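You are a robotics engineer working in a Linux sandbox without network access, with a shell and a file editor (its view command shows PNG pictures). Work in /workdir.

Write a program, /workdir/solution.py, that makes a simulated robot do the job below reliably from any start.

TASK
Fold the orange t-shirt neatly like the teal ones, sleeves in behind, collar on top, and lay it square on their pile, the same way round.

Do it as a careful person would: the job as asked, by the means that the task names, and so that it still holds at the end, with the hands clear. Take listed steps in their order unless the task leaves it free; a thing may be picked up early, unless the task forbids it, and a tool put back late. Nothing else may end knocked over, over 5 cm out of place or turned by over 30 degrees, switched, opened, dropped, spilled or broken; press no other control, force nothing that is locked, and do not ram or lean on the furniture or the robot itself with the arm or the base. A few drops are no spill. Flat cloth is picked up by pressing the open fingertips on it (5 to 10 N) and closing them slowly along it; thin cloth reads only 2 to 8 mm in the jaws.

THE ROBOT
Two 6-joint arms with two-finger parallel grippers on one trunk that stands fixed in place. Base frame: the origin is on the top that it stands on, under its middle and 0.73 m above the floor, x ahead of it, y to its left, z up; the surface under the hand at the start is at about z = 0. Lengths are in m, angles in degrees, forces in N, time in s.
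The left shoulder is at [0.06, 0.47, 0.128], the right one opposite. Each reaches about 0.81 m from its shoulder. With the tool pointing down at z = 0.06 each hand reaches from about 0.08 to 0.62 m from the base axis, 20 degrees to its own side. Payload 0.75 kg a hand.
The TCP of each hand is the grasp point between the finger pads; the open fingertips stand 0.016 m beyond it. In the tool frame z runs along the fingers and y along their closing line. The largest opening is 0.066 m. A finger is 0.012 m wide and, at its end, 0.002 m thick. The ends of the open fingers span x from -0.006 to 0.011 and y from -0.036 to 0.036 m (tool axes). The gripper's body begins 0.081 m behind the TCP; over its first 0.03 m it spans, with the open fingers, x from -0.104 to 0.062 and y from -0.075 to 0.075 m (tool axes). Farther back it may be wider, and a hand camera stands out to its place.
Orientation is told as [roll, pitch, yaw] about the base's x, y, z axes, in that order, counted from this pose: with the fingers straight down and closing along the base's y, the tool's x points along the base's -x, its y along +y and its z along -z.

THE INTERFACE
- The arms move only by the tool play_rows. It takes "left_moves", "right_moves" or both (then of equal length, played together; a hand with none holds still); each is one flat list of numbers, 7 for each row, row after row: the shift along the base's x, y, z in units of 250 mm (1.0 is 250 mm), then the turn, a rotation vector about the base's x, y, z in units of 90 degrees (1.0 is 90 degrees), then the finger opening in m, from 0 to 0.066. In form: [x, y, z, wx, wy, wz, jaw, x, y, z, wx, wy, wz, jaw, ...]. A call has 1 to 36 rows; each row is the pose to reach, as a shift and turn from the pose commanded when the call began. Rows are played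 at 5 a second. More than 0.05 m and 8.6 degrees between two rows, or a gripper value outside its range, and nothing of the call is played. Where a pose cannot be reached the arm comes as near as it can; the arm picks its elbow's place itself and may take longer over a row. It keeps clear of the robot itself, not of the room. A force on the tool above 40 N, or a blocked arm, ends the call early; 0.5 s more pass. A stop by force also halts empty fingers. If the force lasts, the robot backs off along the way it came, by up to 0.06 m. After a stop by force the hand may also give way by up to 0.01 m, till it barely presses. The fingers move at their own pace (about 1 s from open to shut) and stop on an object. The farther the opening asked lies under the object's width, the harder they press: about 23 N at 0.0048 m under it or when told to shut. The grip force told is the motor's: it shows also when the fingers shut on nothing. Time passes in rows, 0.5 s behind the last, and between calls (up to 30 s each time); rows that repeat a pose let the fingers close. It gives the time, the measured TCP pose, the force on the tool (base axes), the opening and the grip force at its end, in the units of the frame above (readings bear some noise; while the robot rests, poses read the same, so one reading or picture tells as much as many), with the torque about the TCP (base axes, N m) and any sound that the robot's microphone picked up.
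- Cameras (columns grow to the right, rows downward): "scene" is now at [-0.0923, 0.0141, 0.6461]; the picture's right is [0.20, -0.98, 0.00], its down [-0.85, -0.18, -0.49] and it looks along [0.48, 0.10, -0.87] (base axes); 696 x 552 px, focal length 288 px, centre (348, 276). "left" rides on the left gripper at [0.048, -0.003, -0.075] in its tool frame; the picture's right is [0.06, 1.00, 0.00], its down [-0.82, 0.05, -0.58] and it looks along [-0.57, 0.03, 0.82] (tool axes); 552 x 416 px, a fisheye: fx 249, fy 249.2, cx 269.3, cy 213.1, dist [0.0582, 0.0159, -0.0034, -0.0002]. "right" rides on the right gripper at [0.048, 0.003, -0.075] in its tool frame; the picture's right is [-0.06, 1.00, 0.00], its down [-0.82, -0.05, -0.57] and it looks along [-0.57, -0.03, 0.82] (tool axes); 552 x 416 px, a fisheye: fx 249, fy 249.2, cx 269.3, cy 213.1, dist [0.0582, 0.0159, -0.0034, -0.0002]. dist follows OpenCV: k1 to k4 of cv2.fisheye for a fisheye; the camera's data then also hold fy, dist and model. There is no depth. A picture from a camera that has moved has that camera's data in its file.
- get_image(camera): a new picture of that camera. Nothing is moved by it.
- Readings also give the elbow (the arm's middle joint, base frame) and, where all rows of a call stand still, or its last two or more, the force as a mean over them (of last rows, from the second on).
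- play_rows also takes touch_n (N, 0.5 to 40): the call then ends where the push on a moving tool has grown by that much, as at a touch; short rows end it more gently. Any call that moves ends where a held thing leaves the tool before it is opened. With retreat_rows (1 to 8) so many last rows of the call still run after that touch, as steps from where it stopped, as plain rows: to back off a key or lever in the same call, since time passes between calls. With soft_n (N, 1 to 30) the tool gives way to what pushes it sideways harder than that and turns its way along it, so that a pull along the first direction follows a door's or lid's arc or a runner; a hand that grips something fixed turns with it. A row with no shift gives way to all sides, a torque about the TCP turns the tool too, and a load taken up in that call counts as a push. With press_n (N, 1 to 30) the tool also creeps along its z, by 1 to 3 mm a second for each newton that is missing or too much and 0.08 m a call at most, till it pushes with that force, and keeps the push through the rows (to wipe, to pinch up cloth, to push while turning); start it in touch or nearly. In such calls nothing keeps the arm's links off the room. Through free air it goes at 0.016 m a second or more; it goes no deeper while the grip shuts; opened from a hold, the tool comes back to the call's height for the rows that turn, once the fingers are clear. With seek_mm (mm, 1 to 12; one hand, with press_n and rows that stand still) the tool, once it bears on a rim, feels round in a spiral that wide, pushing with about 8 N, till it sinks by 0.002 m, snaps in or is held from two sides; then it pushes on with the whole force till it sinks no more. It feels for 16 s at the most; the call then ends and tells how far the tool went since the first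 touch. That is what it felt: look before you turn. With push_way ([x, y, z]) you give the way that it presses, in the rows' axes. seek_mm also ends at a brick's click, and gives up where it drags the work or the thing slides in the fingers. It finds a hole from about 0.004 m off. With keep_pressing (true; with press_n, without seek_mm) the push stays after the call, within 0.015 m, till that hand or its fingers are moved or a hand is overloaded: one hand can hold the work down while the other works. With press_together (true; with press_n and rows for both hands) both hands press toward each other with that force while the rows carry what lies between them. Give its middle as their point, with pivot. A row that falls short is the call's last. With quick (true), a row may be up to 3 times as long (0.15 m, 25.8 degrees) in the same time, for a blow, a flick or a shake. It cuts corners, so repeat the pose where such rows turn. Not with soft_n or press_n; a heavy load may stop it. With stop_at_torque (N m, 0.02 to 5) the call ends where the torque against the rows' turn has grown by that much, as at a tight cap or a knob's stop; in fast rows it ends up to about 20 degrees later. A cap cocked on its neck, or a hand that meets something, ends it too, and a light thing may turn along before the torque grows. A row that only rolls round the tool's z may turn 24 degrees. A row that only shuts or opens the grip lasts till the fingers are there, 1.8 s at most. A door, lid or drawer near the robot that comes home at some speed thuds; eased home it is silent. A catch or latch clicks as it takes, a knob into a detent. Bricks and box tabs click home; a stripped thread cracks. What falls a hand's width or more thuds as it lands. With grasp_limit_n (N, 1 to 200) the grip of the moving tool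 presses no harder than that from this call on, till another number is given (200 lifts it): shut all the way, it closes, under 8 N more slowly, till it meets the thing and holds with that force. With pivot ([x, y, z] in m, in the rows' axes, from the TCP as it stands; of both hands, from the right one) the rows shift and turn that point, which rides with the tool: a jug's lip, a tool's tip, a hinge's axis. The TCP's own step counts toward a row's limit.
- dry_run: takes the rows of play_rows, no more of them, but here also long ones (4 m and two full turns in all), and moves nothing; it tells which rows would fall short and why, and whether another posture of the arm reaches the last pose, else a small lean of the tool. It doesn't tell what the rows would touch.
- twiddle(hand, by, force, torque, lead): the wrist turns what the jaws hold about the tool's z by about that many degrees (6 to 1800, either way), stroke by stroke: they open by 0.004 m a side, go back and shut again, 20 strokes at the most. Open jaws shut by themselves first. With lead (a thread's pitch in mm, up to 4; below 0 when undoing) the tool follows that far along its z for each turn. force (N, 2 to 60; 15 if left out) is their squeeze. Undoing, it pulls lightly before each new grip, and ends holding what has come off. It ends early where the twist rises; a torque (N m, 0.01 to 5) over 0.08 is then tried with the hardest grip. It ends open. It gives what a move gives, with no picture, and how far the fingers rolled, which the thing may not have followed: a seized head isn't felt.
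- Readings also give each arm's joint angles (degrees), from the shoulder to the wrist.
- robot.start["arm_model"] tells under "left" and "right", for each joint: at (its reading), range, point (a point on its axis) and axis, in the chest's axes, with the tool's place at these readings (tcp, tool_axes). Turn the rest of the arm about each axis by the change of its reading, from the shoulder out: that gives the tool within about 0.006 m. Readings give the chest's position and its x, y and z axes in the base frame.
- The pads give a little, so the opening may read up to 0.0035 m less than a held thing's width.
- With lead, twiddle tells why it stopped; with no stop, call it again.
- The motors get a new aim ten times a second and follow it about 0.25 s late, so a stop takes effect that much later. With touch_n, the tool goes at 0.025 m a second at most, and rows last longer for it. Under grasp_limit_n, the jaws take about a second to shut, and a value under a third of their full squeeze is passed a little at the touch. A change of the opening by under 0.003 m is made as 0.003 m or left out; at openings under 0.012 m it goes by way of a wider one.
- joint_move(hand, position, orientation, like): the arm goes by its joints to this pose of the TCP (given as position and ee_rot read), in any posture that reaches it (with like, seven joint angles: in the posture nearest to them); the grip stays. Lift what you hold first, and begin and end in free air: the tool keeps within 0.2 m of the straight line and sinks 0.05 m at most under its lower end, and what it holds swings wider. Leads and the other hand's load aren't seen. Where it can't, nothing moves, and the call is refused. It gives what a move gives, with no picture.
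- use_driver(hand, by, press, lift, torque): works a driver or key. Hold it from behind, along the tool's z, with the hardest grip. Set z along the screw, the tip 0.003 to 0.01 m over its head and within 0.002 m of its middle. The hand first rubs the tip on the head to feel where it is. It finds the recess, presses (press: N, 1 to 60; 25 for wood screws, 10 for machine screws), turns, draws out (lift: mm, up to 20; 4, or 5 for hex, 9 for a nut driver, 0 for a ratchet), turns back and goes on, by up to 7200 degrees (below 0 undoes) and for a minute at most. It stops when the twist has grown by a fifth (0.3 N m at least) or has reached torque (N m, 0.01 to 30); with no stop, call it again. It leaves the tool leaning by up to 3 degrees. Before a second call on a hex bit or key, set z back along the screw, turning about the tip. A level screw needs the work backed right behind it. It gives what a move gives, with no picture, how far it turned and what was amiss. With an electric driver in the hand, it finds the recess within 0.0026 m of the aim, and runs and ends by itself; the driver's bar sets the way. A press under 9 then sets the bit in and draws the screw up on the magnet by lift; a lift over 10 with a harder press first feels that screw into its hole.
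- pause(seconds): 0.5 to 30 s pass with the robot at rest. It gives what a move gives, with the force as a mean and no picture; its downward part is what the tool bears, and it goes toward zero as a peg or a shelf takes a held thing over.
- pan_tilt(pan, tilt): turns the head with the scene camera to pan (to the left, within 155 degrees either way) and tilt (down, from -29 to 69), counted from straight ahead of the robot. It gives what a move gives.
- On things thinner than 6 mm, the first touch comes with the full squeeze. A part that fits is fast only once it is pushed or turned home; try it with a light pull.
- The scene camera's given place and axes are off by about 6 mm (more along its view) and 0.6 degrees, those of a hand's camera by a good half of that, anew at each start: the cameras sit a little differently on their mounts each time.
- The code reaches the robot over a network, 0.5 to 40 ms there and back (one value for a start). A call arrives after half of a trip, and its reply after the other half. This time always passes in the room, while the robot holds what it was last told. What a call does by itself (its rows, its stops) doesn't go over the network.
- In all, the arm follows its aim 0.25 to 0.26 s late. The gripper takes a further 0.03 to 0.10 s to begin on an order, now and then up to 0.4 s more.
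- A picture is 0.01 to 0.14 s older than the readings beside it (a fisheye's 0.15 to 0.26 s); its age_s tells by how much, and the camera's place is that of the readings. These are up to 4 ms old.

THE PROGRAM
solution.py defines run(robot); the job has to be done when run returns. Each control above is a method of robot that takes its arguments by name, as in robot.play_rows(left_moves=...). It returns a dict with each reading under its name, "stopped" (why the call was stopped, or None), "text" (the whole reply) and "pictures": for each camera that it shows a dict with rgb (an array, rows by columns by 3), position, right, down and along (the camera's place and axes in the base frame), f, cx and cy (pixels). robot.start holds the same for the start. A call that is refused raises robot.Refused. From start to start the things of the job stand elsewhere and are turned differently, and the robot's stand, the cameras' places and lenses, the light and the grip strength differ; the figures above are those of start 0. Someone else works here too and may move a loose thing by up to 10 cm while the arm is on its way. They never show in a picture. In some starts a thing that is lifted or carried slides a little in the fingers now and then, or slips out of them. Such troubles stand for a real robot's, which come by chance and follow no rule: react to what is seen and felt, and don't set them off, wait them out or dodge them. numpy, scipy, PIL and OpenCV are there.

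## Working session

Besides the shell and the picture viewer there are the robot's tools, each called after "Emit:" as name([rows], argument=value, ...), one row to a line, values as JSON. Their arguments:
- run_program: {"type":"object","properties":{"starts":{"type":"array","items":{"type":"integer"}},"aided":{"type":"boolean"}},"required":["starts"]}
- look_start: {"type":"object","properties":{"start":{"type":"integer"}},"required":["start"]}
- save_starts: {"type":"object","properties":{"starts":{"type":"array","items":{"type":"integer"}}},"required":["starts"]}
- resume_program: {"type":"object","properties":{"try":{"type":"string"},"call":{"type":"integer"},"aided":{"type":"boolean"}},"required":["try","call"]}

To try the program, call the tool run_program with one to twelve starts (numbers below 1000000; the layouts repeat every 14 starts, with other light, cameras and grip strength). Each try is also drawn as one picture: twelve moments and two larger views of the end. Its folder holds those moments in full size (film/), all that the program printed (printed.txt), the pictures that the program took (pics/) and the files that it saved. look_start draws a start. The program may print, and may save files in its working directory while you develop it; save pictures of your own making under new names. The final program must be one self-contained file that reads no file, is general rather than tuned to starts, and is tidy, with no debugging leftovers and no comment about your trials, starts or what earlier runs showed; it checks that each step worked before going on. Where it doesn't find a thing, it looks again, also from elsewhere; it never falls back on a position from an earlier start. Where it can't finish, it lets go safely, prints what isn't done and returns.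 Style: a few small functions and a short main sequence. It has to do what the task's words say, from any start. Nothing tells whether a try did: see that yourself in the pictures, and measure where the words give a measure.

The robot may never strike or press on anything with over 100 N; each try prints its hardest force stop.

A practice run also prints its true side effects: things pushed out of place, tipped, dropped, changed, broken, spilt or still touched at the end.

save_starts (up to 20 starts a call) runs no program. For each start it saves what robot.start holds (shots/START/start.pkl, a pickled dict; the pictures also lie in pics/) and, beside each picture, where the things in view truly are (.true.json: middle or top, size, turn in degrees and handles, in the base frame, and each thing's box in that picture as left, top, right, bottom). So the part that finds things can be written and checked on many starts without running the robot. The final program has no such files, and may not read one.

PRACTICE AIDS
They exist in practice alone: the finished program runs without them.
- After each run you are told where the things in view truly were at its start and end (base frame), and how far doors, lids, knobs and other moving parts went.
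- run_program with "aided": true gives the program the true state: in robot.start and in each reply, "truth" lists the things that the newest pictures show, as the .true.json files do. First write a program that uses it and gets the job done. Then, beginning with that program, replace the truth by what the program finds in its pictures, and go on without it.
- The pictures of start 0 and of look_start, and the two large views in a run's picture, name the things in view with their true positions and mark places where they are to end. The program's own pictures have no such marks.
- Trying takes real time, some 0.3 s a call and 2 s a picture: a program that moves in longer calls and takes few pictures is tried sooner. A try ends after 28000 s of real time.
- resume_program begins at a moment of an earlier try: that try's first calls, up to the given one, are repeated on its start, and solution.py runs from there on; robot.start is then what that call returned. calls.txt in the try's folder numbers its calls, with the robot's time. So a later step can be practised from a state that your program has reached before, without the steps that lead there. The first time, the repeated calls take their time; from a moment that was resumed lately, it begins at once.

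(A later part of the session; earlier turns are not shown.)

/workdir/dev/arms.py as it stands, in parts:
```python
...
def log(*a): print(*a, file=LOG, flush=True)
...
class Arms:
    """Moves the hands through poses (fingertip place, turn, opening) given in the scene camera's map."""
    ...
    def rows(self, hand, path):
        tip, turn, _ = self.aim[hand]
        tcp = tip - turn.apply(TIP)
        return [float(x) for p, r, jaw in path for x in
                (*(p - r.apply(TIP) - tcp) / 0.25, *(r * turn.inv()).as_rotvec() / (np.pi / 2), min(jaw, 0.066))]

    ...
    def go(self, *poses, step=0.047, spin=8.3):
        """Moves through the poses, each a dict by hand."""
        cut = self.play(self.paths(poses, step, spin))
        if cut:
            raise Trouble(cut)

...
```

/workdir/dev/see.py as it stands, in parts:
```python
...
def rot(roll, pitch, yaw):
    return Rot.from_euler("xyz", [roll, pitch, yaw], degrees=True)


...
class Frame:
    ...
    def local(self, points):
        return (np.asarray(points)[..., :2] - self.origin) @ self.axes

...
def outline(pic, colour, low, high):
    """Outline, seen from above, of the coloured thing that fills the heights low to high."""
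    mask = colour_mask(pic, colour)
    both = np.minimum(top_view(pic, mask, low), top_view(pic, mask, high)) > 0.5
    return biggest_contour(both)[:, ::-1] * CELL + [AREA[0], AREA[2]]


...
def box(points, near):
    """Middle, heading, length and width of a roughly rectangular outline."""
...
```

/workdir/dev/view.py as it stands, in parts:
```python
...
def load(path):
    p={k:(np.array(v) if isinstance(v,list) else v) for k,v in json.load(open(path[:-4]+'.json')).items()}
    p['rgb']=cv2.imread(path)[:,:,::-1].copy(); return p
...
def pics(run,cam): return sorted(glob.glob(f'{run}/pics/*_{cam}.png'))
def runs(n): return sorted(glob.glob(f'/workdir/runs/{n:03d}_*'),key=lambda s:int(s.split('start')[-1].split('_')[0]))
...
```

View /tmp/a.png

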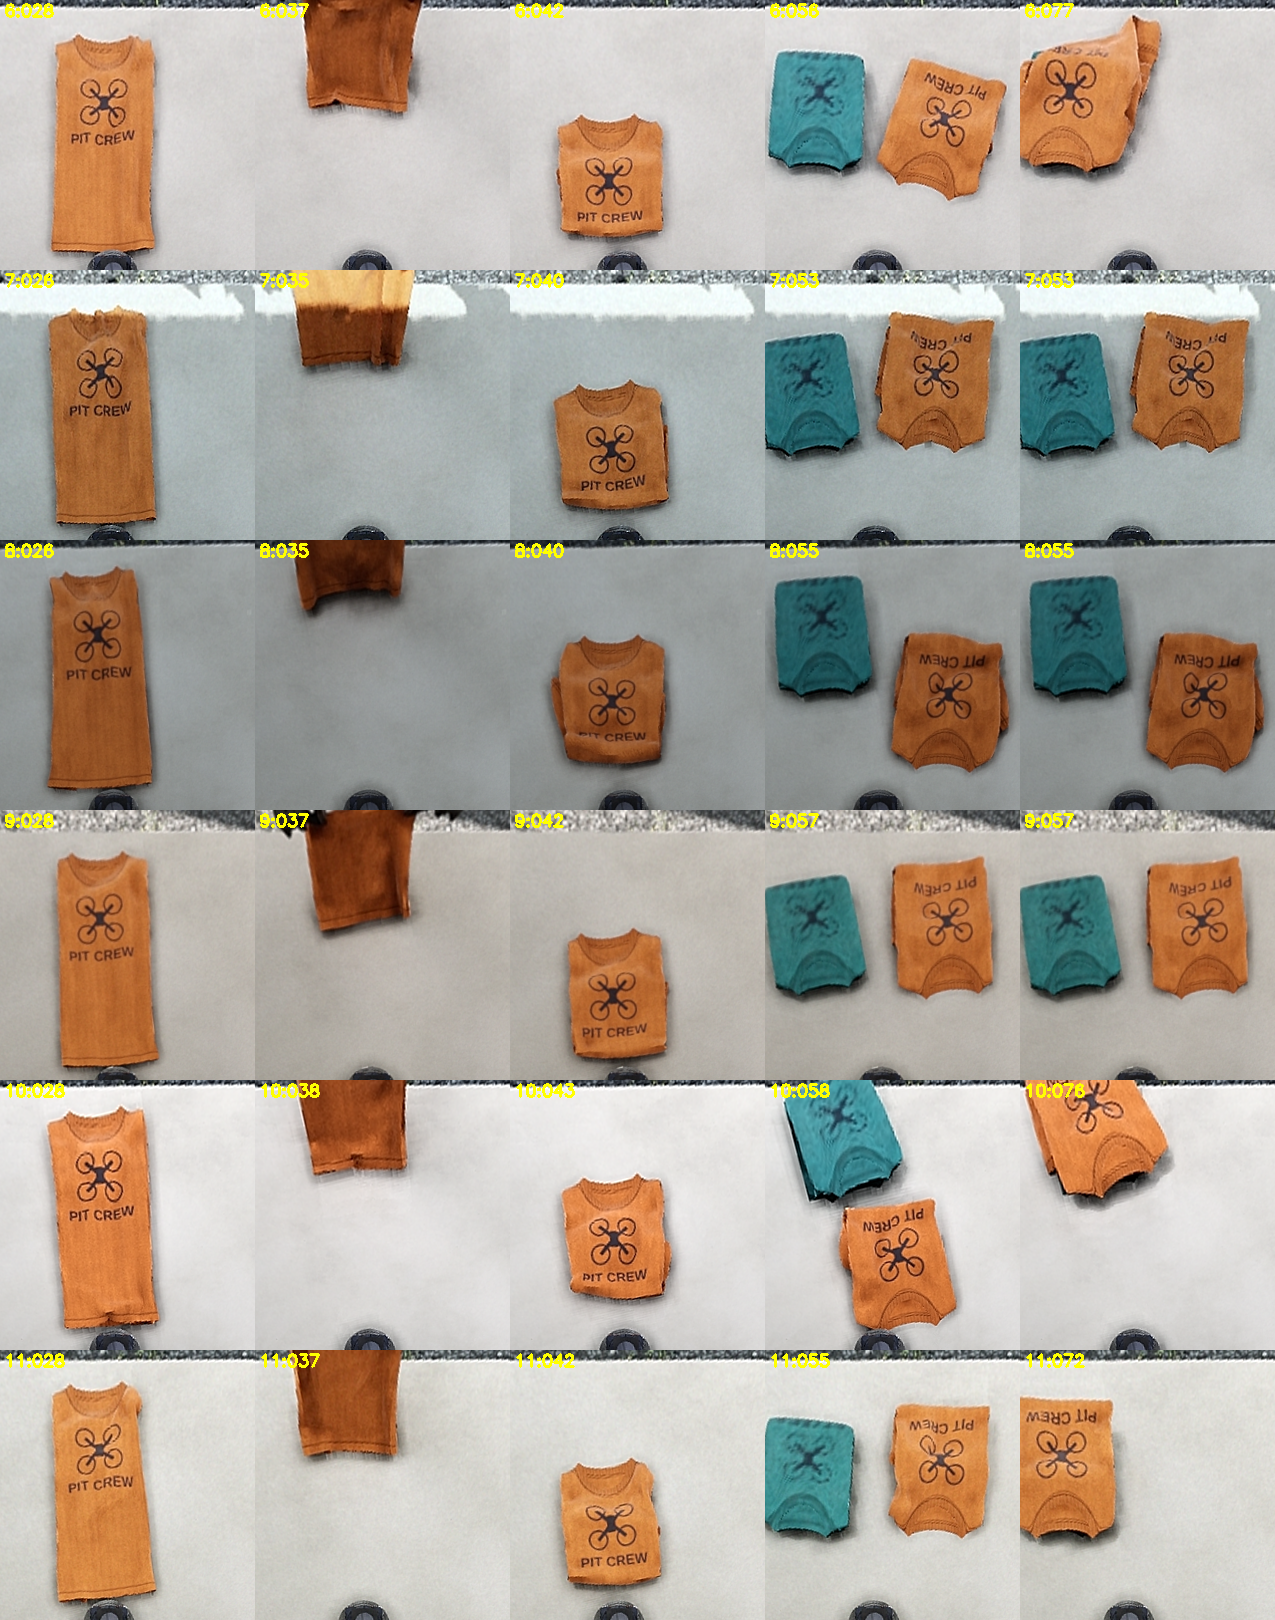

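View /tmp/b.png

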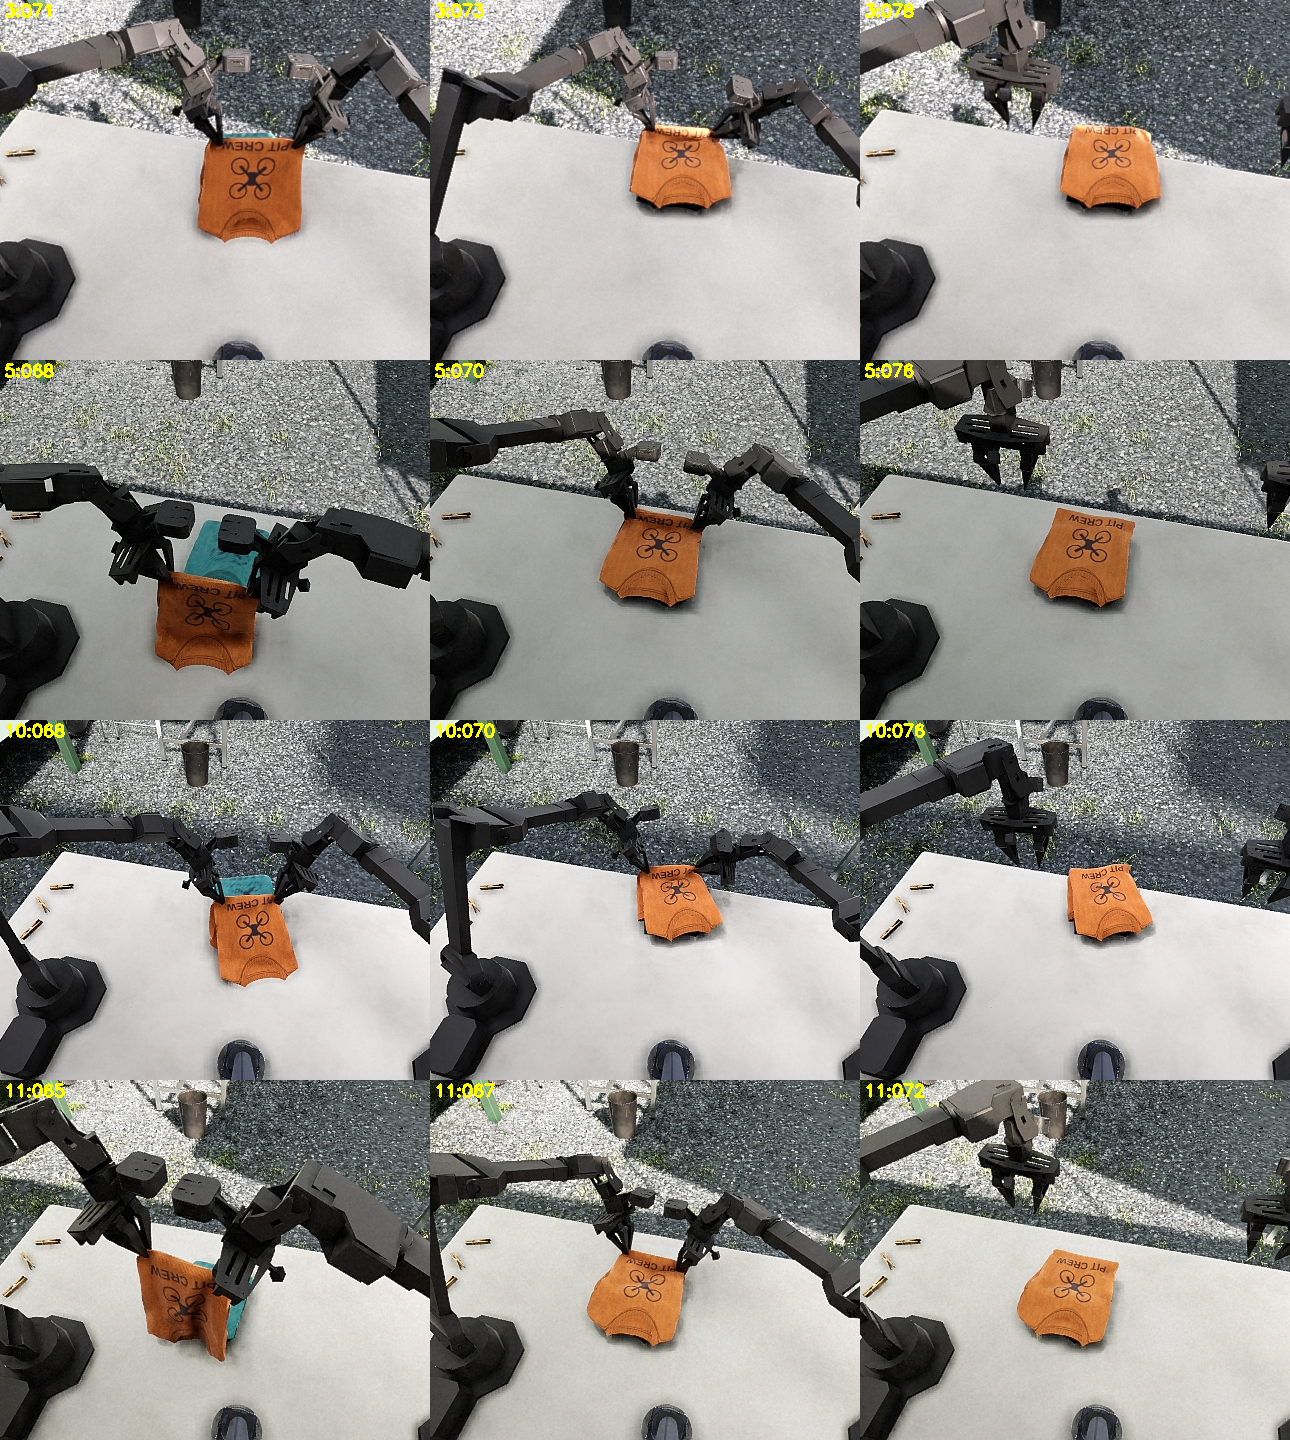

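```bash
cd /workdir && tail -n 8 runs/012_start0/log.txt | cut -c1-700; tail -n 5 runs/012_start4/log.txt | cut -c1-400; tail -n 4 runs/012_start0/calls.txt | cut -c1-600; cat dev/ik.py; for k in 1 2 6 7 8 9 11; do grep -E "^pushed" runs/012_start$k/log.txt; done; for k in 1 7 8 9; do echo == $k; tail -n 16 runs/012_start$k/log.txt | cut -c1-200; done
```

```text
turned t=72.7 r tip=[324, -109, 11] aim=[322, -109, 2] rot=[0.7, -0.5, 143.1] F=[1.3, -1.6, 11.4] gap=0.0657 gf=0.1
see teal 77.8 [320, 411] -18.8 [214, 187] fill 0.939 notch -1
   truth orange [348, -113, 13] corners [[443, -21, 14], [222, -30, 8], [239, -217, 2], [427, -206, 22]] own [[362, -163, 1], [364, -52, 1], [309, -122, 6], [312, -79, 2]] neck [218, -121, 2] top 0.042
   truth teal [311, 426, 31] 71.0
   truth teal [313, 420, 10] 69.0
  align left [ 6.5 -8.2 11.9] [-3.4 -1.8  0.7] [1.  1.3] 83
   !! 85.9 stopped in row 19 (left hand): the force on the tool passed its limit at 40 N (the readings are from after the stop); the commanded pose is now the measured one ['stops so far: 1, the hardest at 40 N', 'stopped in row 19 (left hand): the force on the tool passed its limit at 40 N (the readings are from after the stop); the commanded pose is now the measured one']
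TROUBLE stopped in row 19 (left hand): the force on the tool passed its limit at 40 N (the readings are from after the stop); the commanded pose is now the measured one
   truth teal [268, 300, 31] 113.0
   truth teal [271, 298, 10] 110.0
  align left [ 8.6 11.8  9.4] [-1.2 -1.  -2.1] [0.8 1.4] 64
   !! 80.8 out of reach ["left hand out of reach, approached as far as the arm can: row 3 (row 3: the arm would meet the robot's body; short by 0.008 m and 0.0 degrees)"]
TROUBLE out of reach
39 77.8 s get_image
40 81.6 s play_rows
41 81.6 s get_image
42 85.9 s play_rows
import numpy as np
from scipy.spatial.transform import Rotation as Rot
def rot(r,p,y): return Rot.from_euler('xyz',[r,p,y],degrees=True)
def ik(h,tcp,R):
    s=1 if h=='left' else -1
    d=np.array(tcp)+R.apply([0,0,0.2])-[0.06,0.47*s,0.128]; L=np.linalg.norm(d)
    az=np.degrees(np.arctan2(d[1],d[0])); el=np.degrees(np.arcsin(d[2]/L))
    a=np.degrees(np.arccos(np.clip((L*L+0.3**2-0.3059**2)/(2*L*0.3),-1,1)))
    b=np.degrees(np.arccos(np.clip((L*L+0.3059**2-0.3**2)/(2*L*0.3059),-1,1)))
    F=rot(0,-(el-a),az)
    T=F.inv()*R*rot(0,90,0)
    q5,q6,q7=T.as_euler('XYX',degrees=True)
    return dict(L=L,q1=-s*az,q2=el+b,q4=a+b,q5=q5,q6=q6,q7=q7)
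if __name__=='__main__':
    print(ik('left',[0.3346,0.116,0.2064],rot(.6,.5,0)));print(ik('right',[0.3375,-0.1083,0.2066],rot(-.6,.5,0)))
    for x,z,p in ((0.45,.18,-25),(0.32,.16,-25),(0.24,.11,-20),(0.14,.05,-10)):
        for y in (90,-90): print(x,y,{k:round(v,2) for k,v in ik('left',[x,0.06,z],rot(0,p,0)*rot(-18,0,0)*rot(0,0,y)).items()})
pushed t=81.7 l tip=[409, 155, 14] aim=[412, 150, 10] rot=[-1.3, -20.2, -69.6] F=[-5.9, 5.2, 1.8] gap=0.0639 gf=0.1
pushed t=84.0 l tip=[265, 206, 14] aim=[270, 199, 10] rot=[-1.9, -19.8, -81.9] F=[-4.5, 5.5, 0.2] gap=0.065 gf=0.0
pushed t=79.8 l tip=[320, 213, 15] aim=[325, 207, 10] rot=[-1.2, -20.3, -97.5] F=[-5.3, 6.4, 3.4] gap=0.0655 gf=0.6
pushed t=116.4 l tip=[342, 349, 7] aim=[347, 348, 10] rot=[0.2, -22.2, 119.4] F=[7.1, -5.7, -1.5] gap=0.0644 gf=0.3
pushed t=84.8 l tip=[294, 225, 20] aim=[295, 221, 10] rot=[-1.2, -20.8, -81.9] F=[-4.4, 9.5, 13.8] gap=0.0648 gf=0.1
pushed t=79.7 l tip=[355, 201, 18] aim=[358, 194, 10] rot=[-1.4, -20.5, -88.5] F=[-4.5, 7.6, 8.2] gap=0.065 gf=0.1
pushed t=80.2 l tip=[300, 227, 11] aim=[305, 223, 10] rot=[-1.9, -20.1, -81.7] F=[-4.6, 4.6, 0.4] gap=0.066 gf=0.0
pushed t=78.4 l tip=[330, 222, 17] aim=[334, 216, 10] rot=[-1.4, -20.6, -90.1] F=[-3.9, 4.2, 2.8] gap=0.066 gf=0.1
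pushed t=112.1 l tip=[326, 326, 12] aim=[331, 328, 10] rot=[0.7, -21.0, 63.5] F=[3.0, -7.2, 1.5] gap=0.066 gf=0.1
== 1
   truth orange [203, -44, 11] corners [[98, 87, 14], [48, -109, 4], [286, -149, 13], [323, -5, 1]] own [[145, -85, 2], [203, 55, 5], [124, -45, 5], [169, 16, 1]] neck [57, -21, 2] top 0.041
   truth teal [416, 52, 31] 106.0
   truth teal [418, 52, 10] 107.0
  align left [ -7.1  -5.7 -10.4] [ 7.2 -2.1 -1. ] [0.9 1.3] 65
  align right [-2.7  9.3  2.1] [-3.3  4.2  0.4] [1.1 1.3] 90
press t=90.6 l tip=[331, 1, 42] aim=[321, 10, -7] rot=[3.0, -30.7, -104.6] F=[-2.9, 9.7, 30.6] gap=0.0524 gf=0.1
press t=90.6 r tip=[289, -128, 11] aim=[288, -130, -7] rot=[0.9, -28.7, 76.8] F=[0.1, -1.8, 13.6] gap=0.053 gf=0.5
press t=91.3 l tip=[331, 1, 42] aim=[321, 10, -2] rot=[3.0, -30.8, -104.6] F=[-4.0, 8.3, 27.5] gap=0.0527 gf=0.0
press t=91.3 r tip=[289, -128, 11] aim=[288, -130, -5] rot=[1.0, -28.7, 76.7] F=[-1.5, -2.8, 13.4] gap=0.053 gf=0.9
shut t=94.5 l tip=[319, 9, 15] aim=[321, 10, 10] rot=[-1.0, -27.9, -103.2] F=[-0.8, 1.0, 2.6] gap=0.0 gf=24.9
shut t=94.5 r tip=[287, -129, 12] aim=[288, -130, 4] rot=[1.2, -27.8, 76.6] F=[-0.5, 1.8, 6.1] gap=0.0085 gf=21.0
press t=95.7 l tip=[321, 8, 16] aim=[321, 10, 1] rot=[-0.7, -28.4, -103.0] F=[1.6, 0.5, 11.1] gap=0.0524 gf=0.0
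shut t=98.2 l tip=[320, 9, 14] aim=[321, 10, 8] rot=[-1.3, -28.2, -102.6] F=[-1.7, -0.4, 6.0] gap=0.0 gf=25.3
press t=99.3 l tip=[323, 7, 16] aim=[321, 10, -1] rot=[-0.5, -28.7, -102.8] F=[2.3, -0.8, 12.3] gap=0.0517 gf=0.1
shut t=101.8 l tip=[320, 7, 13] aim=[321, 10, 6] rot=[-0.9, -28.3, -102.7] F=[0.4, -2.9, 7.5] gap=0.0 gf=23.0
TROUBLE the fingers did not get hold of the cloth
== 7
  align right [ 6.7 -8.1 -0. ] [1.1 0.8 0.3] [0.9 2.5] 97
press t=92.7 l tip=[421, -26, 6] aim=[419, -26, -7] rot=[-6.0, -5.6, -6.3] F=[1.0, -2.1, 9.7] gap=0.0514 gf=0.1
press t=92.7 r tip=[280, -4, 6] aim=[276, -4, -7] rot=[0.1, -35.4, -6.9] F=[-1.0, -0.5, 11.0] gap=0.0525 gf=0.7
shut t=95.7 l tip=[419, -26, 8] aim=[419, -26, 1] rot=[-5.6, -5.3, -6.3] F=[-3.8, 3.4, 4.2] gap=0.0021 gf=22.4
shut t=95.7 r tip=[281, -5, 6] aim=[276, -4, 1] rot=[-0.2, -35.9, -6.4] F=[1.0, -0.3, 8.9] gap=0.0035 gf=21.6
press t=96.8 l tip=[421, -26, 5] aim=[419, -26, -9] rot=[-5.7, -5.5, -6.5] F=[-7.5, 12.2, 8.0] gap=0.0518 gf=0.0
press t=96.8 r tip=[278, -3, 5] aim=[276, -4, -9] rot=[0.1, -35.3, -6.6] F=[-1.5, 2.6, 14.4] gap=0.0528 gf=0.4
press t=97.5 l tip=[422, -28, 4] aim=[419, -26, -13] rot=[-6.2, -5.8, -6.4] F=[4.8, -5.9, 16.9] gap=0.0522 gf=0.1
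press t=97.5 r tip=[278, -3, 5] aim=[276, -4, -6] rot=[0.1, -35.3, -6.5] F=[-0.7, -1.3, 13.0] gap=0.0528 gf=0.9
shut t=100.0 l tip=[418, -31, 6] aim=[419, -26, -6] rot=[-6.6, -5.7, -6.4] F=[1.0, -2.8, 11.3] gap=0.0028 gf=6.5
shut t=100.0 r tip=[279, -4, 6] aim=[276, -4, 1] rot=[0.0, -35.7, -6.7] F=[2.0, 2.3, 8.3] gap=0.0038 gf=22.3
press t=101.1 l tip=[420, -27, 4] aim=[419, -26, -15] rot=[-6.0, -5.5, -6.4] F=[-1.4, 4.1, 18.4] gap=0.0528 gf=1.5
press t=101.1 r tip=[278, -4, 6] aim=[276, -4, -8] rot=[0.1, -35.6, -6.7] F=[-0.2, 2.1, 11.2] gap=0.0522 gf=0.8
shut t=103.7 l tip=[419, -29, 4] aim=[419, -26, -8] rot=[-6.0, -5.6, -6.5] F=[-4.6, 6.1, 5.7] gap=0.0 gf=17.3
shut t=103.7 r tip=[281, -5, 6] aim=[276, -4, -1] rot=[0.0, -35.7, -6.4] F=[1.2, 4.6, 11.3] gap=0.0038 gf=22.2
TROUBLE the fingers did not get hold of the cloth
== 8
see orange 83.2 [236, -147] -5.2 [267, 216] fill 0.906 notch -5
   truth orange [246, -142, 12] corners [[136, -27, 9], [112, -220, 16], [334, -238, 15], [353, -56, 18]] own [[177, -257, 17], [204, -72, 3], [187, -159, 6], [217, -124, 6]] neck [110, -132, 2] top 0
   truth teal [350, 105, 31] 92.0
   truth teal [348, 107, 10] 92.0
  align left [12.4 -1.5 -3.1] [5.2 4.7 2.4] [1.  1.9] 82
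  align right [12.7  4.   3.3] [-2.3  1.5  0.2] [1.2 2.5] 94
press t=88.8 l tip=[356, -93, 13] aim=[350, -93, -7] rot=[-0.9, -28.7, -94.1] F=[6.8, -5.0, 16.4] gap=0.053 gf=0.0
press t=88.8 r tip=[341, -223, 11] aim=[338, -226, -7] rot=[0.5, -28.8, 84.2] F=[0.5, -2.7, 17.9] gap=0.0509 gf=0.8
shut t=91.3 l tip=[347, -96, 13] aim=[350, -93, 1] rot=[-1.0, -28.6, -95.1] F=[-3.7, 3.5, 9.7] gap=0.0074 gf=14.6
shut t=91.3 r tip=[339, -223, 11] aim=[338, -226, 1] rot=[0.7, -28.4, 84.5] F=[1.7, 2.6, 10.1] gap=0.0 gf=1.9
press t=92.4 r tip=[341, -223, 10] aim=[338, -226, -9] rot=[0.4, -28.8, 84.2] F=[1.1, -2.8, 21.0] gap=0.0518 gf=1.5
press t=93.1 r tip=[341, -223, 10] aim=[338, -226, -4] rot=[0.9, -28.7, 83.4] F=[-1.1, -1.2, 17.1] gap=0.0516 gf=0.0
shut t=95.6 r tip=[337, -224, 10] aim=[338, -226, 3] rot=[1.3, -27.8, 84.2] F=[-0.2, 0.7, 5.6] gap=0.0 gf=18.0
press t=96.7 r tip=[341, -224, 10] aim=[338, -226, -6] rot=[0.3, -28.5, 84.4] F=[0.8, -1.8, 15.9] gap=0.0523 gf=0.6
shut t=99.3 r tip=[337, -225, 8] aim=[338, -226, 1] rot=[1.2, -27.6, 84.6] F=[-1.6, 0.3, 5.6] gap=0.0 gf=16.8
TROUBLE the fingers did not get hold of the cloth
== 9
   truth orange [356, -121, 11] corners [[449, -24, 24], [224, -35, 7], [230, -225, 9], [467, -201, 23]] own [[299, -162, 2], [304, -70, 6], [305, -146, 7], [308, -71, 9]] neck [218, -145, 2] top 0.03
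   truth teal [313, 132, 31] 99.0
   truth teal [313, 128, 10] 98.0
  align left [ -9.4 -13.6   9.2] [ 0.7 -1.3  3.1] [1.1 1.7] 202
  align right [ -7.4 -10.4   1.6] [-0.1  1.9  2. ] [1.  1.9] 245
press t=88.3 l tip=[253, -37, 6] aim=[252, -38, -7] rot=[-5.0, -0.8, 3.3] F=[1.7, -3.0, 16.8] gap=0.0515 gf=0.8
press t=88.3 r tip=[257, -210, 3] aim=[259, -210, -7] rot=[4.8, -0.6, 3.2] F=[0.3, 1.2, 4.1] gap=0.0527 gf=0.1
press t=89.0 l tip=[253, -37, 6] aim=[252, -38, -2] rot=[-5.1, -0.8, 3.3] F=[0.0, 1.1, 10.1] gap=0.0515 gf=0.4
press t=89.0 r tip=[258, -209, 2] aim=[259, -210, -14] rot=[5.1, -0.8, 3.1] F=[-2.9, -3.8, 30.6] gap=0.0532 gf=1.4
shut t=92.2 l tip=[249, -40, 10] aim=[252, -38, 3] rot=[-5.4, -0.9, 3.3] F=[-2.7, -0.4, 0.9] gap=0.0035 gf=33.0
shut t=92.2 r tip=[254, -207, 4] aim=[259, -210, -2] rot=[5.1, -0.2, 2.9] F=[0.3, 6.8, 0.4] gap=0.0067 gf=8.3
press t=93.3 l tip=[250, -36, 6] aim=[252, -38, -6] rot=[-5.0, -0.7, 3.3] F=[0.7, -2.3, 16.5] gap=0.0527 gf=1.3
shut t=95.8 l tip=[249, -37, 8] aim=[252, -38, 1] rot=[-4.8, -0.7, 3.2] F=[-2.9, 6.0, 3.2] gap=0.0015 gf=32.8
press t=96.9 l tip=[250, -36, 6] aim=[252, -38, -8] rot=[-4.8, -0.6, 3.2] F=[0.0, 1.3, 18.4] gap=0.0522 gf=2.3
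shut t=99.5 l tip=[251, -39, 7] aim=[252, -38, -1] rot=[-5.4, -0.8, 3.1] F=[-1.6, 1.1, 6.5] gap=0.0 gf=26.1
TROUBLE the fingers did not get hold of the cloth
```

View /workdir/runs/012_start0/film.png

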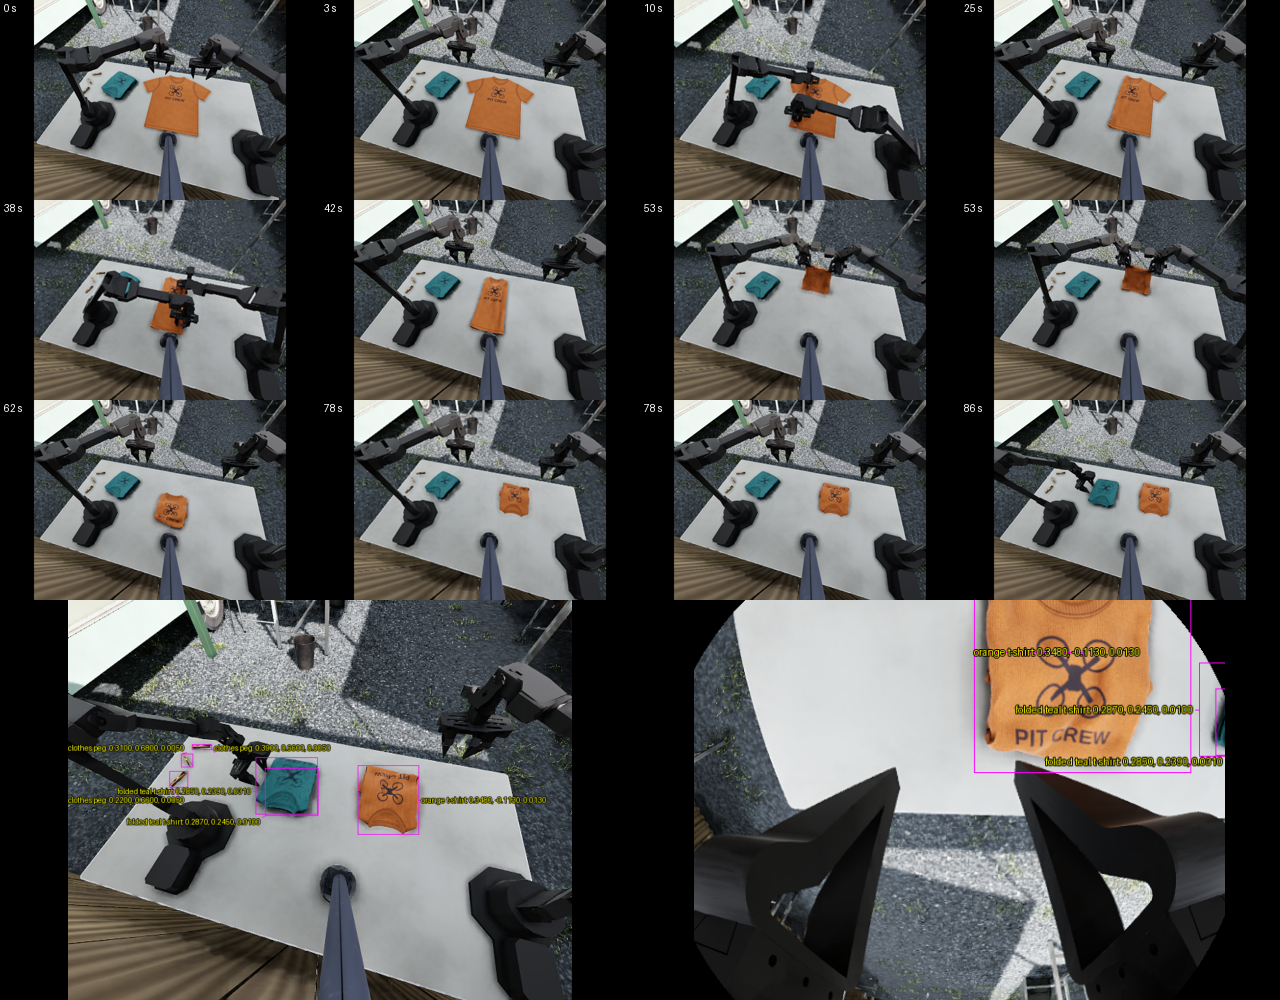

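```bash
cd /workdir && cat dev/see.py dev/arms.py > solution.py && cat >> solution.py <<'E'

def run(robot):
    arms = Arms(robot)
    arms.go({"left": (np.array([0.33, 0.42, 0.12]), rot(0, 0, -80), 0.066)})
    for yaw in (23, 0):
      for lean in (5, 12, 20):
        for y in (0.42, 0.53):
          out = []
          for x in (0.19, 0.205, 0.22, 0.235, 0.25):
            p = np.array([x, y, 0.02]); R = rot(0, 0, yaw) * rot(-lean, 0, 0) * rot(0, 0, -90)
            r = robot.dry_run(left_moves=arms.rows("left", [(p + [0, 0, 0.1], R, 0.066), (p, R, 0.066)]))
            out.append((x, [l for l in r["text"].split("\n") if l][0][:110]))
          log(yaw, lean, y); [log("    ", o) for o in out]
    log(r["text"]); log(r.keys())
E
```

```text
(no output)
```

Emit:
run_program(starts=[4], aided=true)

```text
start 4: the program ran to its end; ended at 5 s after 61 calls; force stops 0; side effects: none; picture: runs/013_start4/film.png
truly, at the start (base frame, m): orange t-shirt middle [0.291, -0.1, 0.002], its own corners (two of the hem, then the upper outer ends) [[0.054, 0.059, 0.002], [0.065, -0.274, 0.002], [0.415, -0.348, 0.003], [0.397, 0.156, 0.003]], the middle of its top edge [0.494, -0.093, 0.002], 100% lying open; folded teal t-shirt middle [0.268, 0.3, 0.031], turned 113.0 degrees; folded teal t-shirt middle [0.271, 0.298, 0.01], turned 110.0 degrees
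truly, at the end (base frame, m): orange t-shirt middle [0.291, -0.1, 0.002], its own corners (two of the hem, then the upper outer ends) [[0.054, 0.059, 0.002], [0.065, -0.274, 0.002], [0.415, -0.348, 0.003], [0.397, 0.156, 0.003]], the middle of its top edge [0.494, -0.093, 0.002], 100% lying open; folded teal t-shirt middle [0.268, 0.3, 0.031], turned 113.0 degrees; folded teal t-shirt middle [0.271, 0.298, 0.01], turned 110.0 degrees; clothes peg middle [0.39, 0.56, 0.005], turned 110.0 degrees; clothes peg middle [0.31, 0.58, 0.005], turned 55.0 degrees
```

```bash
cd /workdir && cat runs/013_start4/log.txt | cut -c1-130
```

```text
23 5 0.42
     (0.19, "left hand would fall short: row 2 (row 2: the arm would meet the robot's body; short by 0.055 m and 0.0 degree")
     (0.205, "left hand would fall short: row 2 (row 2: the arm would meet the robot's body; short by 0.043 m and 0.0 degree")
     (0.22, "left hand would fall short: row 2 (row 2: the arm would meet the robot's body; short by 0.017 m and 0.0 degree")
     (0.235, 'every row is in reach')
     (0.25, 'every row is in reach')
23 5 0.53
     (0.19, "left hand would fall short: row 2 (row 2: the arm would meet the robot's body; short by 0.058 m and 0.0 degree")
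     (0.205, "left hand would fall short: row 2 (row 2: the arm would meet the robot's body; short by 0.048 m and 0.0 degree")
     (0.22, "left hand would fall short: row 2 (row 2: the arm would meet the robot's body; short by 0.017 m and 0.0 degree")
     (0.235, 'every row is in reach')
     (0.25, 'every row is in reach')
23 12 0.42
     (0.19, "left hand would fall short: row 2 (row 2: the arm would meet the robot's body; short by 0.056 m and 0.0 degree")
     (0.205, "left hand would fall short: row 2 (row 2: the arm would meet the robot's body; short by 0.046 m and 0.0 degree")
     (0.22, "left hand would fall short: row 2 (row 2: the arm would meet the robot's body; short by 0.024 m and 0.0 degree")
     (0.235, "left hand would fall short: row 2 (row 2: the arm would meet the robot's body; short by 0.003 m and 0.0 degree")
     (0.25, 'every row is in reach')
23 12 0.53
     (0.19, "left hand would fall short: row 2 (row 2: the arm would meet the robot's body; short by 0.059 m and 0.0 degree")
     (0.205, "left hand would fall short: row 2 (row 2: the arm would meet the robot's body; short by 0.05 m and 0.0 degrees")
     (0.22, "left hand would fall short: row 2 (row 2: the arm would meet the robot's body; short by 0.019 m and 0.0 degree")
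     (0.235, 'every row is in reach')
     (0.25, 'every row is in reach')
23 20 0.42
     (0.19, "left hand would fall short: row 2 (row 2: the arm would meet the robot's body; short by 0.058 m and 0.0 degree")
     (0.205, "left hand would fall short: row 2 (row 2: the arm would meet the robot's body; short by 0.047 m and 0.0 degree")
     (0.22, "left hand would fall short: row 2 (row 2: the arm would meet the robot's body; short by 0.03 m and 0.0 degrees")
     (0.235, "left hand would fall short: row 2 (row 2: the arm would meet the robot's body; short by 0.011 m and 0.0 degree")
     (0.25, 'every row is in reach')
23 20 0.53
     (0.19, "left hand would fall short: row 2 (row 2: the arm would meet the robot's body; short by 0.06 m and 0.0 degrees")
     (0.205, "left hand would fall short: row 2 (row 2: the arm would meet the robot's body; short by 0.051 m and 0.0 degree")
     (0.22, "left hand would fall short: row 2 (row 2: the arm would meet the robot's body; short by 0.019 m and 0.0 degree")
     (0.235, 'every row is in reach')
     (0.25, 'every row is in reach')
0 5 0.42
     (0.19, "left hand would fall short: row 2 (row 2: the arm would meet the robot's body; short by 0.055 m and 0.0 degree")
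     (0.205, "left hand would fall short: row 2 (row 2: the arm would meet the robot's body; short by 0.052 m and 0.0 degree")
     (0.22, "left hand would fall short: row 2 (row 2: the arm would meet the robot's body; short by 0.019 m and 0.0 degree")
     (0.235, 'every row is in reach')
     (0.25, 'every row is in reach')
0 5 0.53
     (0.19, "left hand would fall short: row 2 (row 2: the arm would meet the robot's body; short by 0.058 m and 0.0 degree")
     (0.205, "left hand would fall short: row 2 (row 2: the arm would meet the robot's body; short by 0.044 m and 0.0 degree")
     (0.22, "left hand would fall short: row 2 (row 2: the arm would meet the robot's body; short by 0.014 m and 0.0 degree")
     (0.235, 'every row is in reach')
     (0.25, 'every row is in reach')
0 12 0.42
     (0.19, "left hand would fall short: row 2 (row 2: the arm would meet the robot's body; short by 0.056 m and 0.0 degree")
     (0.205, "left hand would fall short: row 2 (row 2: the arm would meet the robot's body; short by 0.052 m and 0.0 degree")
     (0.22, "left hand would fall short: row 2 (row 2: the arm would meet the robot's body; short by 0.022 m and 0.0 degree")
     (0.235, 'every row is in reach')
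     (0.25, 'every row is in reach')
0 12 0.53
     (0.19, "left hand would fall short: row 2 (row 2: the arm would meet the robot's body; short by 0.059 m and 0.0 degree")
     (0.205, "left hand would fall short: row 2 (row 2: the arm would meet the robot's body; short by 0.042 m and 0.0 degree")
     (0.22, "left hand would fall short: row 2 (row 2: the arm would meet the robot's body; short by 0.009 m and 0.0 degree")
     (0.235, 'every row is in reach')
     (0.25, 'every row is in reach')
0 20 0.42
     (0.19, "left hand would fall short: row 2 (row 2: the arm would meet the robot's body; short by 0.058 m and 0.0 degree")
     (0.205, "left hand would fall short: row 2 (row 2: the arm would meet the robot's body; short by 0.053 m and 0.0 degree")
     (0.22, "left hand would fall short: row 2 (row 2: the arm would meet the robot's body; short by 0.025 m and 0.0 degree")
     (0.235, 'every row is in reach')
     (0.25, 'every row is in reach')
0 20 0.53
     (0.19, "left hand would fall short: row 2 (row 2: the arm would meet the robot's body; short by 0.06 m and 0.0 degrees")
     (0.205, "left hand would fall short: row 2 (row 2: the arm would meet the robot's body; short by 0.039 m and 0.0 degree")
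     (0.22, 'every row is in reach')
     (0.235, 'every row is in reach')
     (0.25, 'every row is in reach')
every row is in reach
dict_keys(['stopped', 'text', 'every row is in reach', 'truth', 'pictures'])
```

```bash
cd /workdir && cat > /tmp/s2.py <<'E'
import sys; sys.path.insert(0,'/workdir/dev')
from view import *
from see import *
def prof(pts,near,st):
    f,L,W=box(pts,near); uv=f.local(pts); out=[]
    for s in st:
        u=L/2-s; r=uv[np.abs(uv[:,0]-u)<0.004,1]
        out.append(f"{r.max()*1e3:4.0f}/{r.min()*1e3:4.0f}" if len(r) else '    -    ')
    return f"L={L*1e3:.0f} W={W*1e3:.0f} yaw={f.yaw:6.1f} "+' '.join(out)
for r in runs(12):
    P=pics(r,'scene'); k=r.split('start')[1]
    print(k,'strip ',prof(outline(load(P[4]),'orange',0.002,0.01),0,(0.04,0.08,0.15,0.22,0.3,0.36,0.41)))
for r in runs(12):
    P=pics(r,'scene'); k=r.split('start')[1]
    print(k,'packet',prof(outline(load(P[6]),'orange',0.004,0.018),0,(0.04,0.07,0.1,0.13,0.16,0.19)))
    if len(P)>9: print(k,'turned',prof(outline(load(P[9]),'orange',0.004,0.018),180,(0.04,0.07,0.1,0.13,0.16,0.19)))
    if k in ('3','5','10','11'): print(k,'placed',prof(outline(load(P[-2]),'orange',0.046,0.06),180,(0.04,0.07,0.1,0.13,0.16,0.19)))
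E
python3 /tmp/s2.py
```

```text
0 strip  L=436 W=190 yaw=   1.0   94/ -90   93/ -94   94/ -94   95/ -95   98/ -98  101/ -99  108/-102
1 strip  L=430 W=180 yaw=  -2.2   91/ -90   89/ -87   89/ -86   90/ -88   91/ -93   95/ -92   97/ -90
2 strip  L=430 W=192 yaw=   3.3   97/ -99   95/ -97   95/ -95   95/ -95   98/ -97   99/ -97  100/ -99
3 strip  L=436 W=196 yaw=   1.6   94/ -96   93/ -91   95/ -97   99/ -99  100/ -99   99/-101  103/-113
4 strip  L=443 W=186 yaw=   4.6   93/ -91   94/ -89   93/ -94   93/ -94   93/ -95   96/ -96   96/-100
5 strip  L=440 W=197 yaw=   2.3   91/ -94   92/ -90   95/ -93   98/ -99  101/-101  103/-103  107/-107
6 strip  L=434 W=197 yaw=  -1.2  100/-100   99/ -99   98/-100   98/-100   99/ -97   98/ -99  102/-108
7 strip  L=432 W=198 yaw=   2.5   99/ -99   99/ -96   96/ -98   99/ -99   98/-100   99/ -99   99/ -99
8 strip  L=439 W=188 yaw=   2.4   89/ -87   91/ -90   92/ -93   94/ -94   98/ -97  102/-100  109/-100
9 strip  L=428 W=187 yaw=   1.9   91/ -93   93/ -94   93/ -93   93/ -93   94/ -92   96/ -96   96/-103
10 strip  L=434 W=189 yaw=   3.9  100/-101   97/-100   94/ -97   95/ -94   94/ -93   94/ -92   93/ -99
11 strip  L=433 W=183 yaw=   3.8   86/ -97   88/ -87   89/ -88   92/ -91   95/ -96   99/ -96  100/-101
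0 packet L=237 W=193 yaw=  -1.1   99/ -94   98/ -96   99/ -97   97/-107   96/-104   96/ -96
1 packet L=260 W=198 yaw=  -0.1   99/ -97   99/ -99   99/ -97  101/-113   99/-109   97/-105
1 turned L=270 W=200 yaw= 167.1  100/-102  100/-101  101/ -99  102/ -99   99/-113   98/ -99
2 packet L=277 W=210 yaw=  -1.1  105/-105  107/-107  104/-108  100/-106  105/-105  109/-104
2 turned L=289 W=210 yaw= 163.1  108/-105  107/-106  105/-106  101/-106  107/-105  108/-105
3 packet L=225 W=218 yaw=  -0.6  109/-109  109/-107  111/-109  110/-110  100/-108  100/-106
3 turned L=234 W=216 yaw=-156.0  107/-113  108/-111  115/-108  112/-108  105/-108  102/-104
3 placed L=251 W=223 yaw=-168.2  112/-111  114/-113  113/-112  111/-111  107/-107  102/-101
4 packet L=238 W=208 yaw=   7.8   95/-109  110/-105  109/-106  105/-103  101/-103   97/-101
5 packet L=237 W=202 yaw=   2.7  101/-100  100/ -98  108/-101  103/-111  100/-104   98/ -99
5 turned L=248 W=201 yaw= 169.8  102/-102  100/ -98  106/-101  106/-113   98/-109   98/-103
5 placed L=251 W=202 yaw=-179.0  106/-107  104/-108  103/-107  101/-101   98/ -98   98/ -98
6 packet L=239 W=206 yaw=   0.8  103/-105  102/-103  104/-104  106/-104  101/-101   99/-103
6 turned L=249 W=207 yaw= 162.9  105/-105  102/-104  105/-105  104/-103  104/-103  101/-102
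7 packet L=250 W=217 yaw=   3.4  112/-103  109/-101  111/-110  107/-110  107/-108  106/-108
7 turned L=265 W=220 yaw= 173.2  112/-103  111/ -99  112/-115  110/-114  107/-113  104/-111
8 packet L=250 W=216 yaw=  -0.4   97/-109  102/-108  116/-110  114/-112  108/-110   98/-104
8 turned L=267 W=216 yaw= 174.8   98/-107  105/-108  121/-107  118/-109  113/-110  101/-107
9 packet L=253 W=192 yaw=   2.0   96/ -91   95/ -92   96/ -95   97/-100   96/ -97   97/ -96
9 turned L=266 W=193 yaw=-176.9   98/ -93   97/ -93   99/ -95  101/-100   98/ -98   94/ -97
10 packet L=242 W=201 yaw=   4.0  102/ -99  100/-101  100/ -94  100/-100   98/-108   95/-102
10 turned L=253 W=201 yaw=-170.5  105/-101  104/ -99  101/ -95  100/ -96   98/-110   92/-108
10 placed L=269 W=206 yaw=-156.2  111/-101  112/-101  107/-114  103/-110  104/-105   99/-100
11 packet L=246 W=190 yaw=   4.1   94/ -93   94/ -87   96/ -92   96/ -96   94/ -97   93/ -96
11 turned L=257 W=190 yaw= 177.1   92/ -95   92/ -90   97/ -86   97/ -91   96/-100   94/ -96
11 placed L=254 W=215 yaw= 179.3  109/-103  108/-110  110/-110  106/-109  105/-101  101/ -89
```

```bash
cd /workdir && grep -h '!!' runs/*/log.txt | cut -c1-420 | sed -E 's/[0-9]+\.?[0-9]*/N/g' | sort | uniq -c | sort -rn | head -12; grep -l 'left the tool' runs/*/log.txt; grep -h -B3 -A3 'left the tool' runs/*/log.txt | cut -c1-300
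```

```text
      5    !! None ['left hand out of reach, approached as far as the arm can: row N (row N: joint N at its end (N is at the shoulder); short by N m and N degrees)']
      1    !! stopped in row N (right hand): the held thing left the tool; the commanded pose is now the measured one ['stopped in row N (right hand): the held thing left the tool; the commanded pose is now the measured one']
      1    !! stopped in row N (left hand): the force on the tool passed its limit at N N (the readings are from after the stop); the commanded pose is now the measured one ['stops so far: N, the hardest at N N', 'stopped in row N (left hand): the force on the tool passed its limit at N N (the readings are from after the stop); the commanded pose is now the measured one']
      1    !! N stopped in row N (left hand): the force on the tool passed its limit at N N (the readings are from after the stop); the commanded pose is now the measured one ['stops so far: N, the hardest at N N', 'stopped in row N (left hand): the force on the tool passed its limit at N N (the readings are from after the stop); the commanded pose is now the measured one']
      1    !! N out of reach ['left hand out of reach, approached as far as the arm can: row N (row N: joint N at its end (N is at the shoulder); short by N m and N degrees)']
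      1    !! N out of reach ["left hand out of reach, approached as far as the arm can: row N (row N: the arm would meet the robot's body; short by N m and N degrees)"]
runs/006_start7/log.txt
press t=50.4 r tip=[281, -47, 11] cmd=[277, -51, -7] rot=[-1.1, -27.4, 93.5] F=[-2.1, -2.5, 16.6] T=[-0.05, -0.21, -0.07] gap=0.0588 gf=0.0
shut t=53.6 l tip=[273, 55, 9] cmd=[273, 55, 9] rot=[-0.3, -27.2, -86.8] F=[0.2, 0.6, 3.6] T=[0.05, 0.02, -0.05] gap=0.0157 gf=0.1
shut t=53.6 r tip=[282, -46, 11] cmd=[282, -46, 11] rot=[-1.1, -27.7, 93.2] F=[-0.2, 0.4, 6.5] T=[-0.16, 0.16, 0.14] gap=0.0157 gf=0.0
   !! stopped in row 6 (right hand): the held thing left the tool; the commanded pose is now the measured one ['stopped in row 6 (right hand): the held thing left the tool; the commanded pose is now the measured one']
up t=56.3 l tip=[412, 65, 227] cmd=[411, 67, 235] rot=[20.9, -25.3, -96.7] F=[-0.8, 0.5, -0.3] T=[0.09, 0.22, 0.0] gap=0.007 gf=10.0
up t=56.3 r tip=[419, -39, 236] cmd=[417, -43, 235] rot=[-23.2, -26.0, 103.5] F=[-7.1, -6.6, -4.2] T=[0.07, 0.0, -0.01] gap=0.008 gf=6.9
down t=59.6 l tip=[190, 53, 34] cmd=[186, 55, 25] rot=[22.7, -26.1, -96.9] F=[0.5, -0.9, 3.8] T=[0.16, -0.07, 0.13] gap=0.0066 gf=9.6
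```

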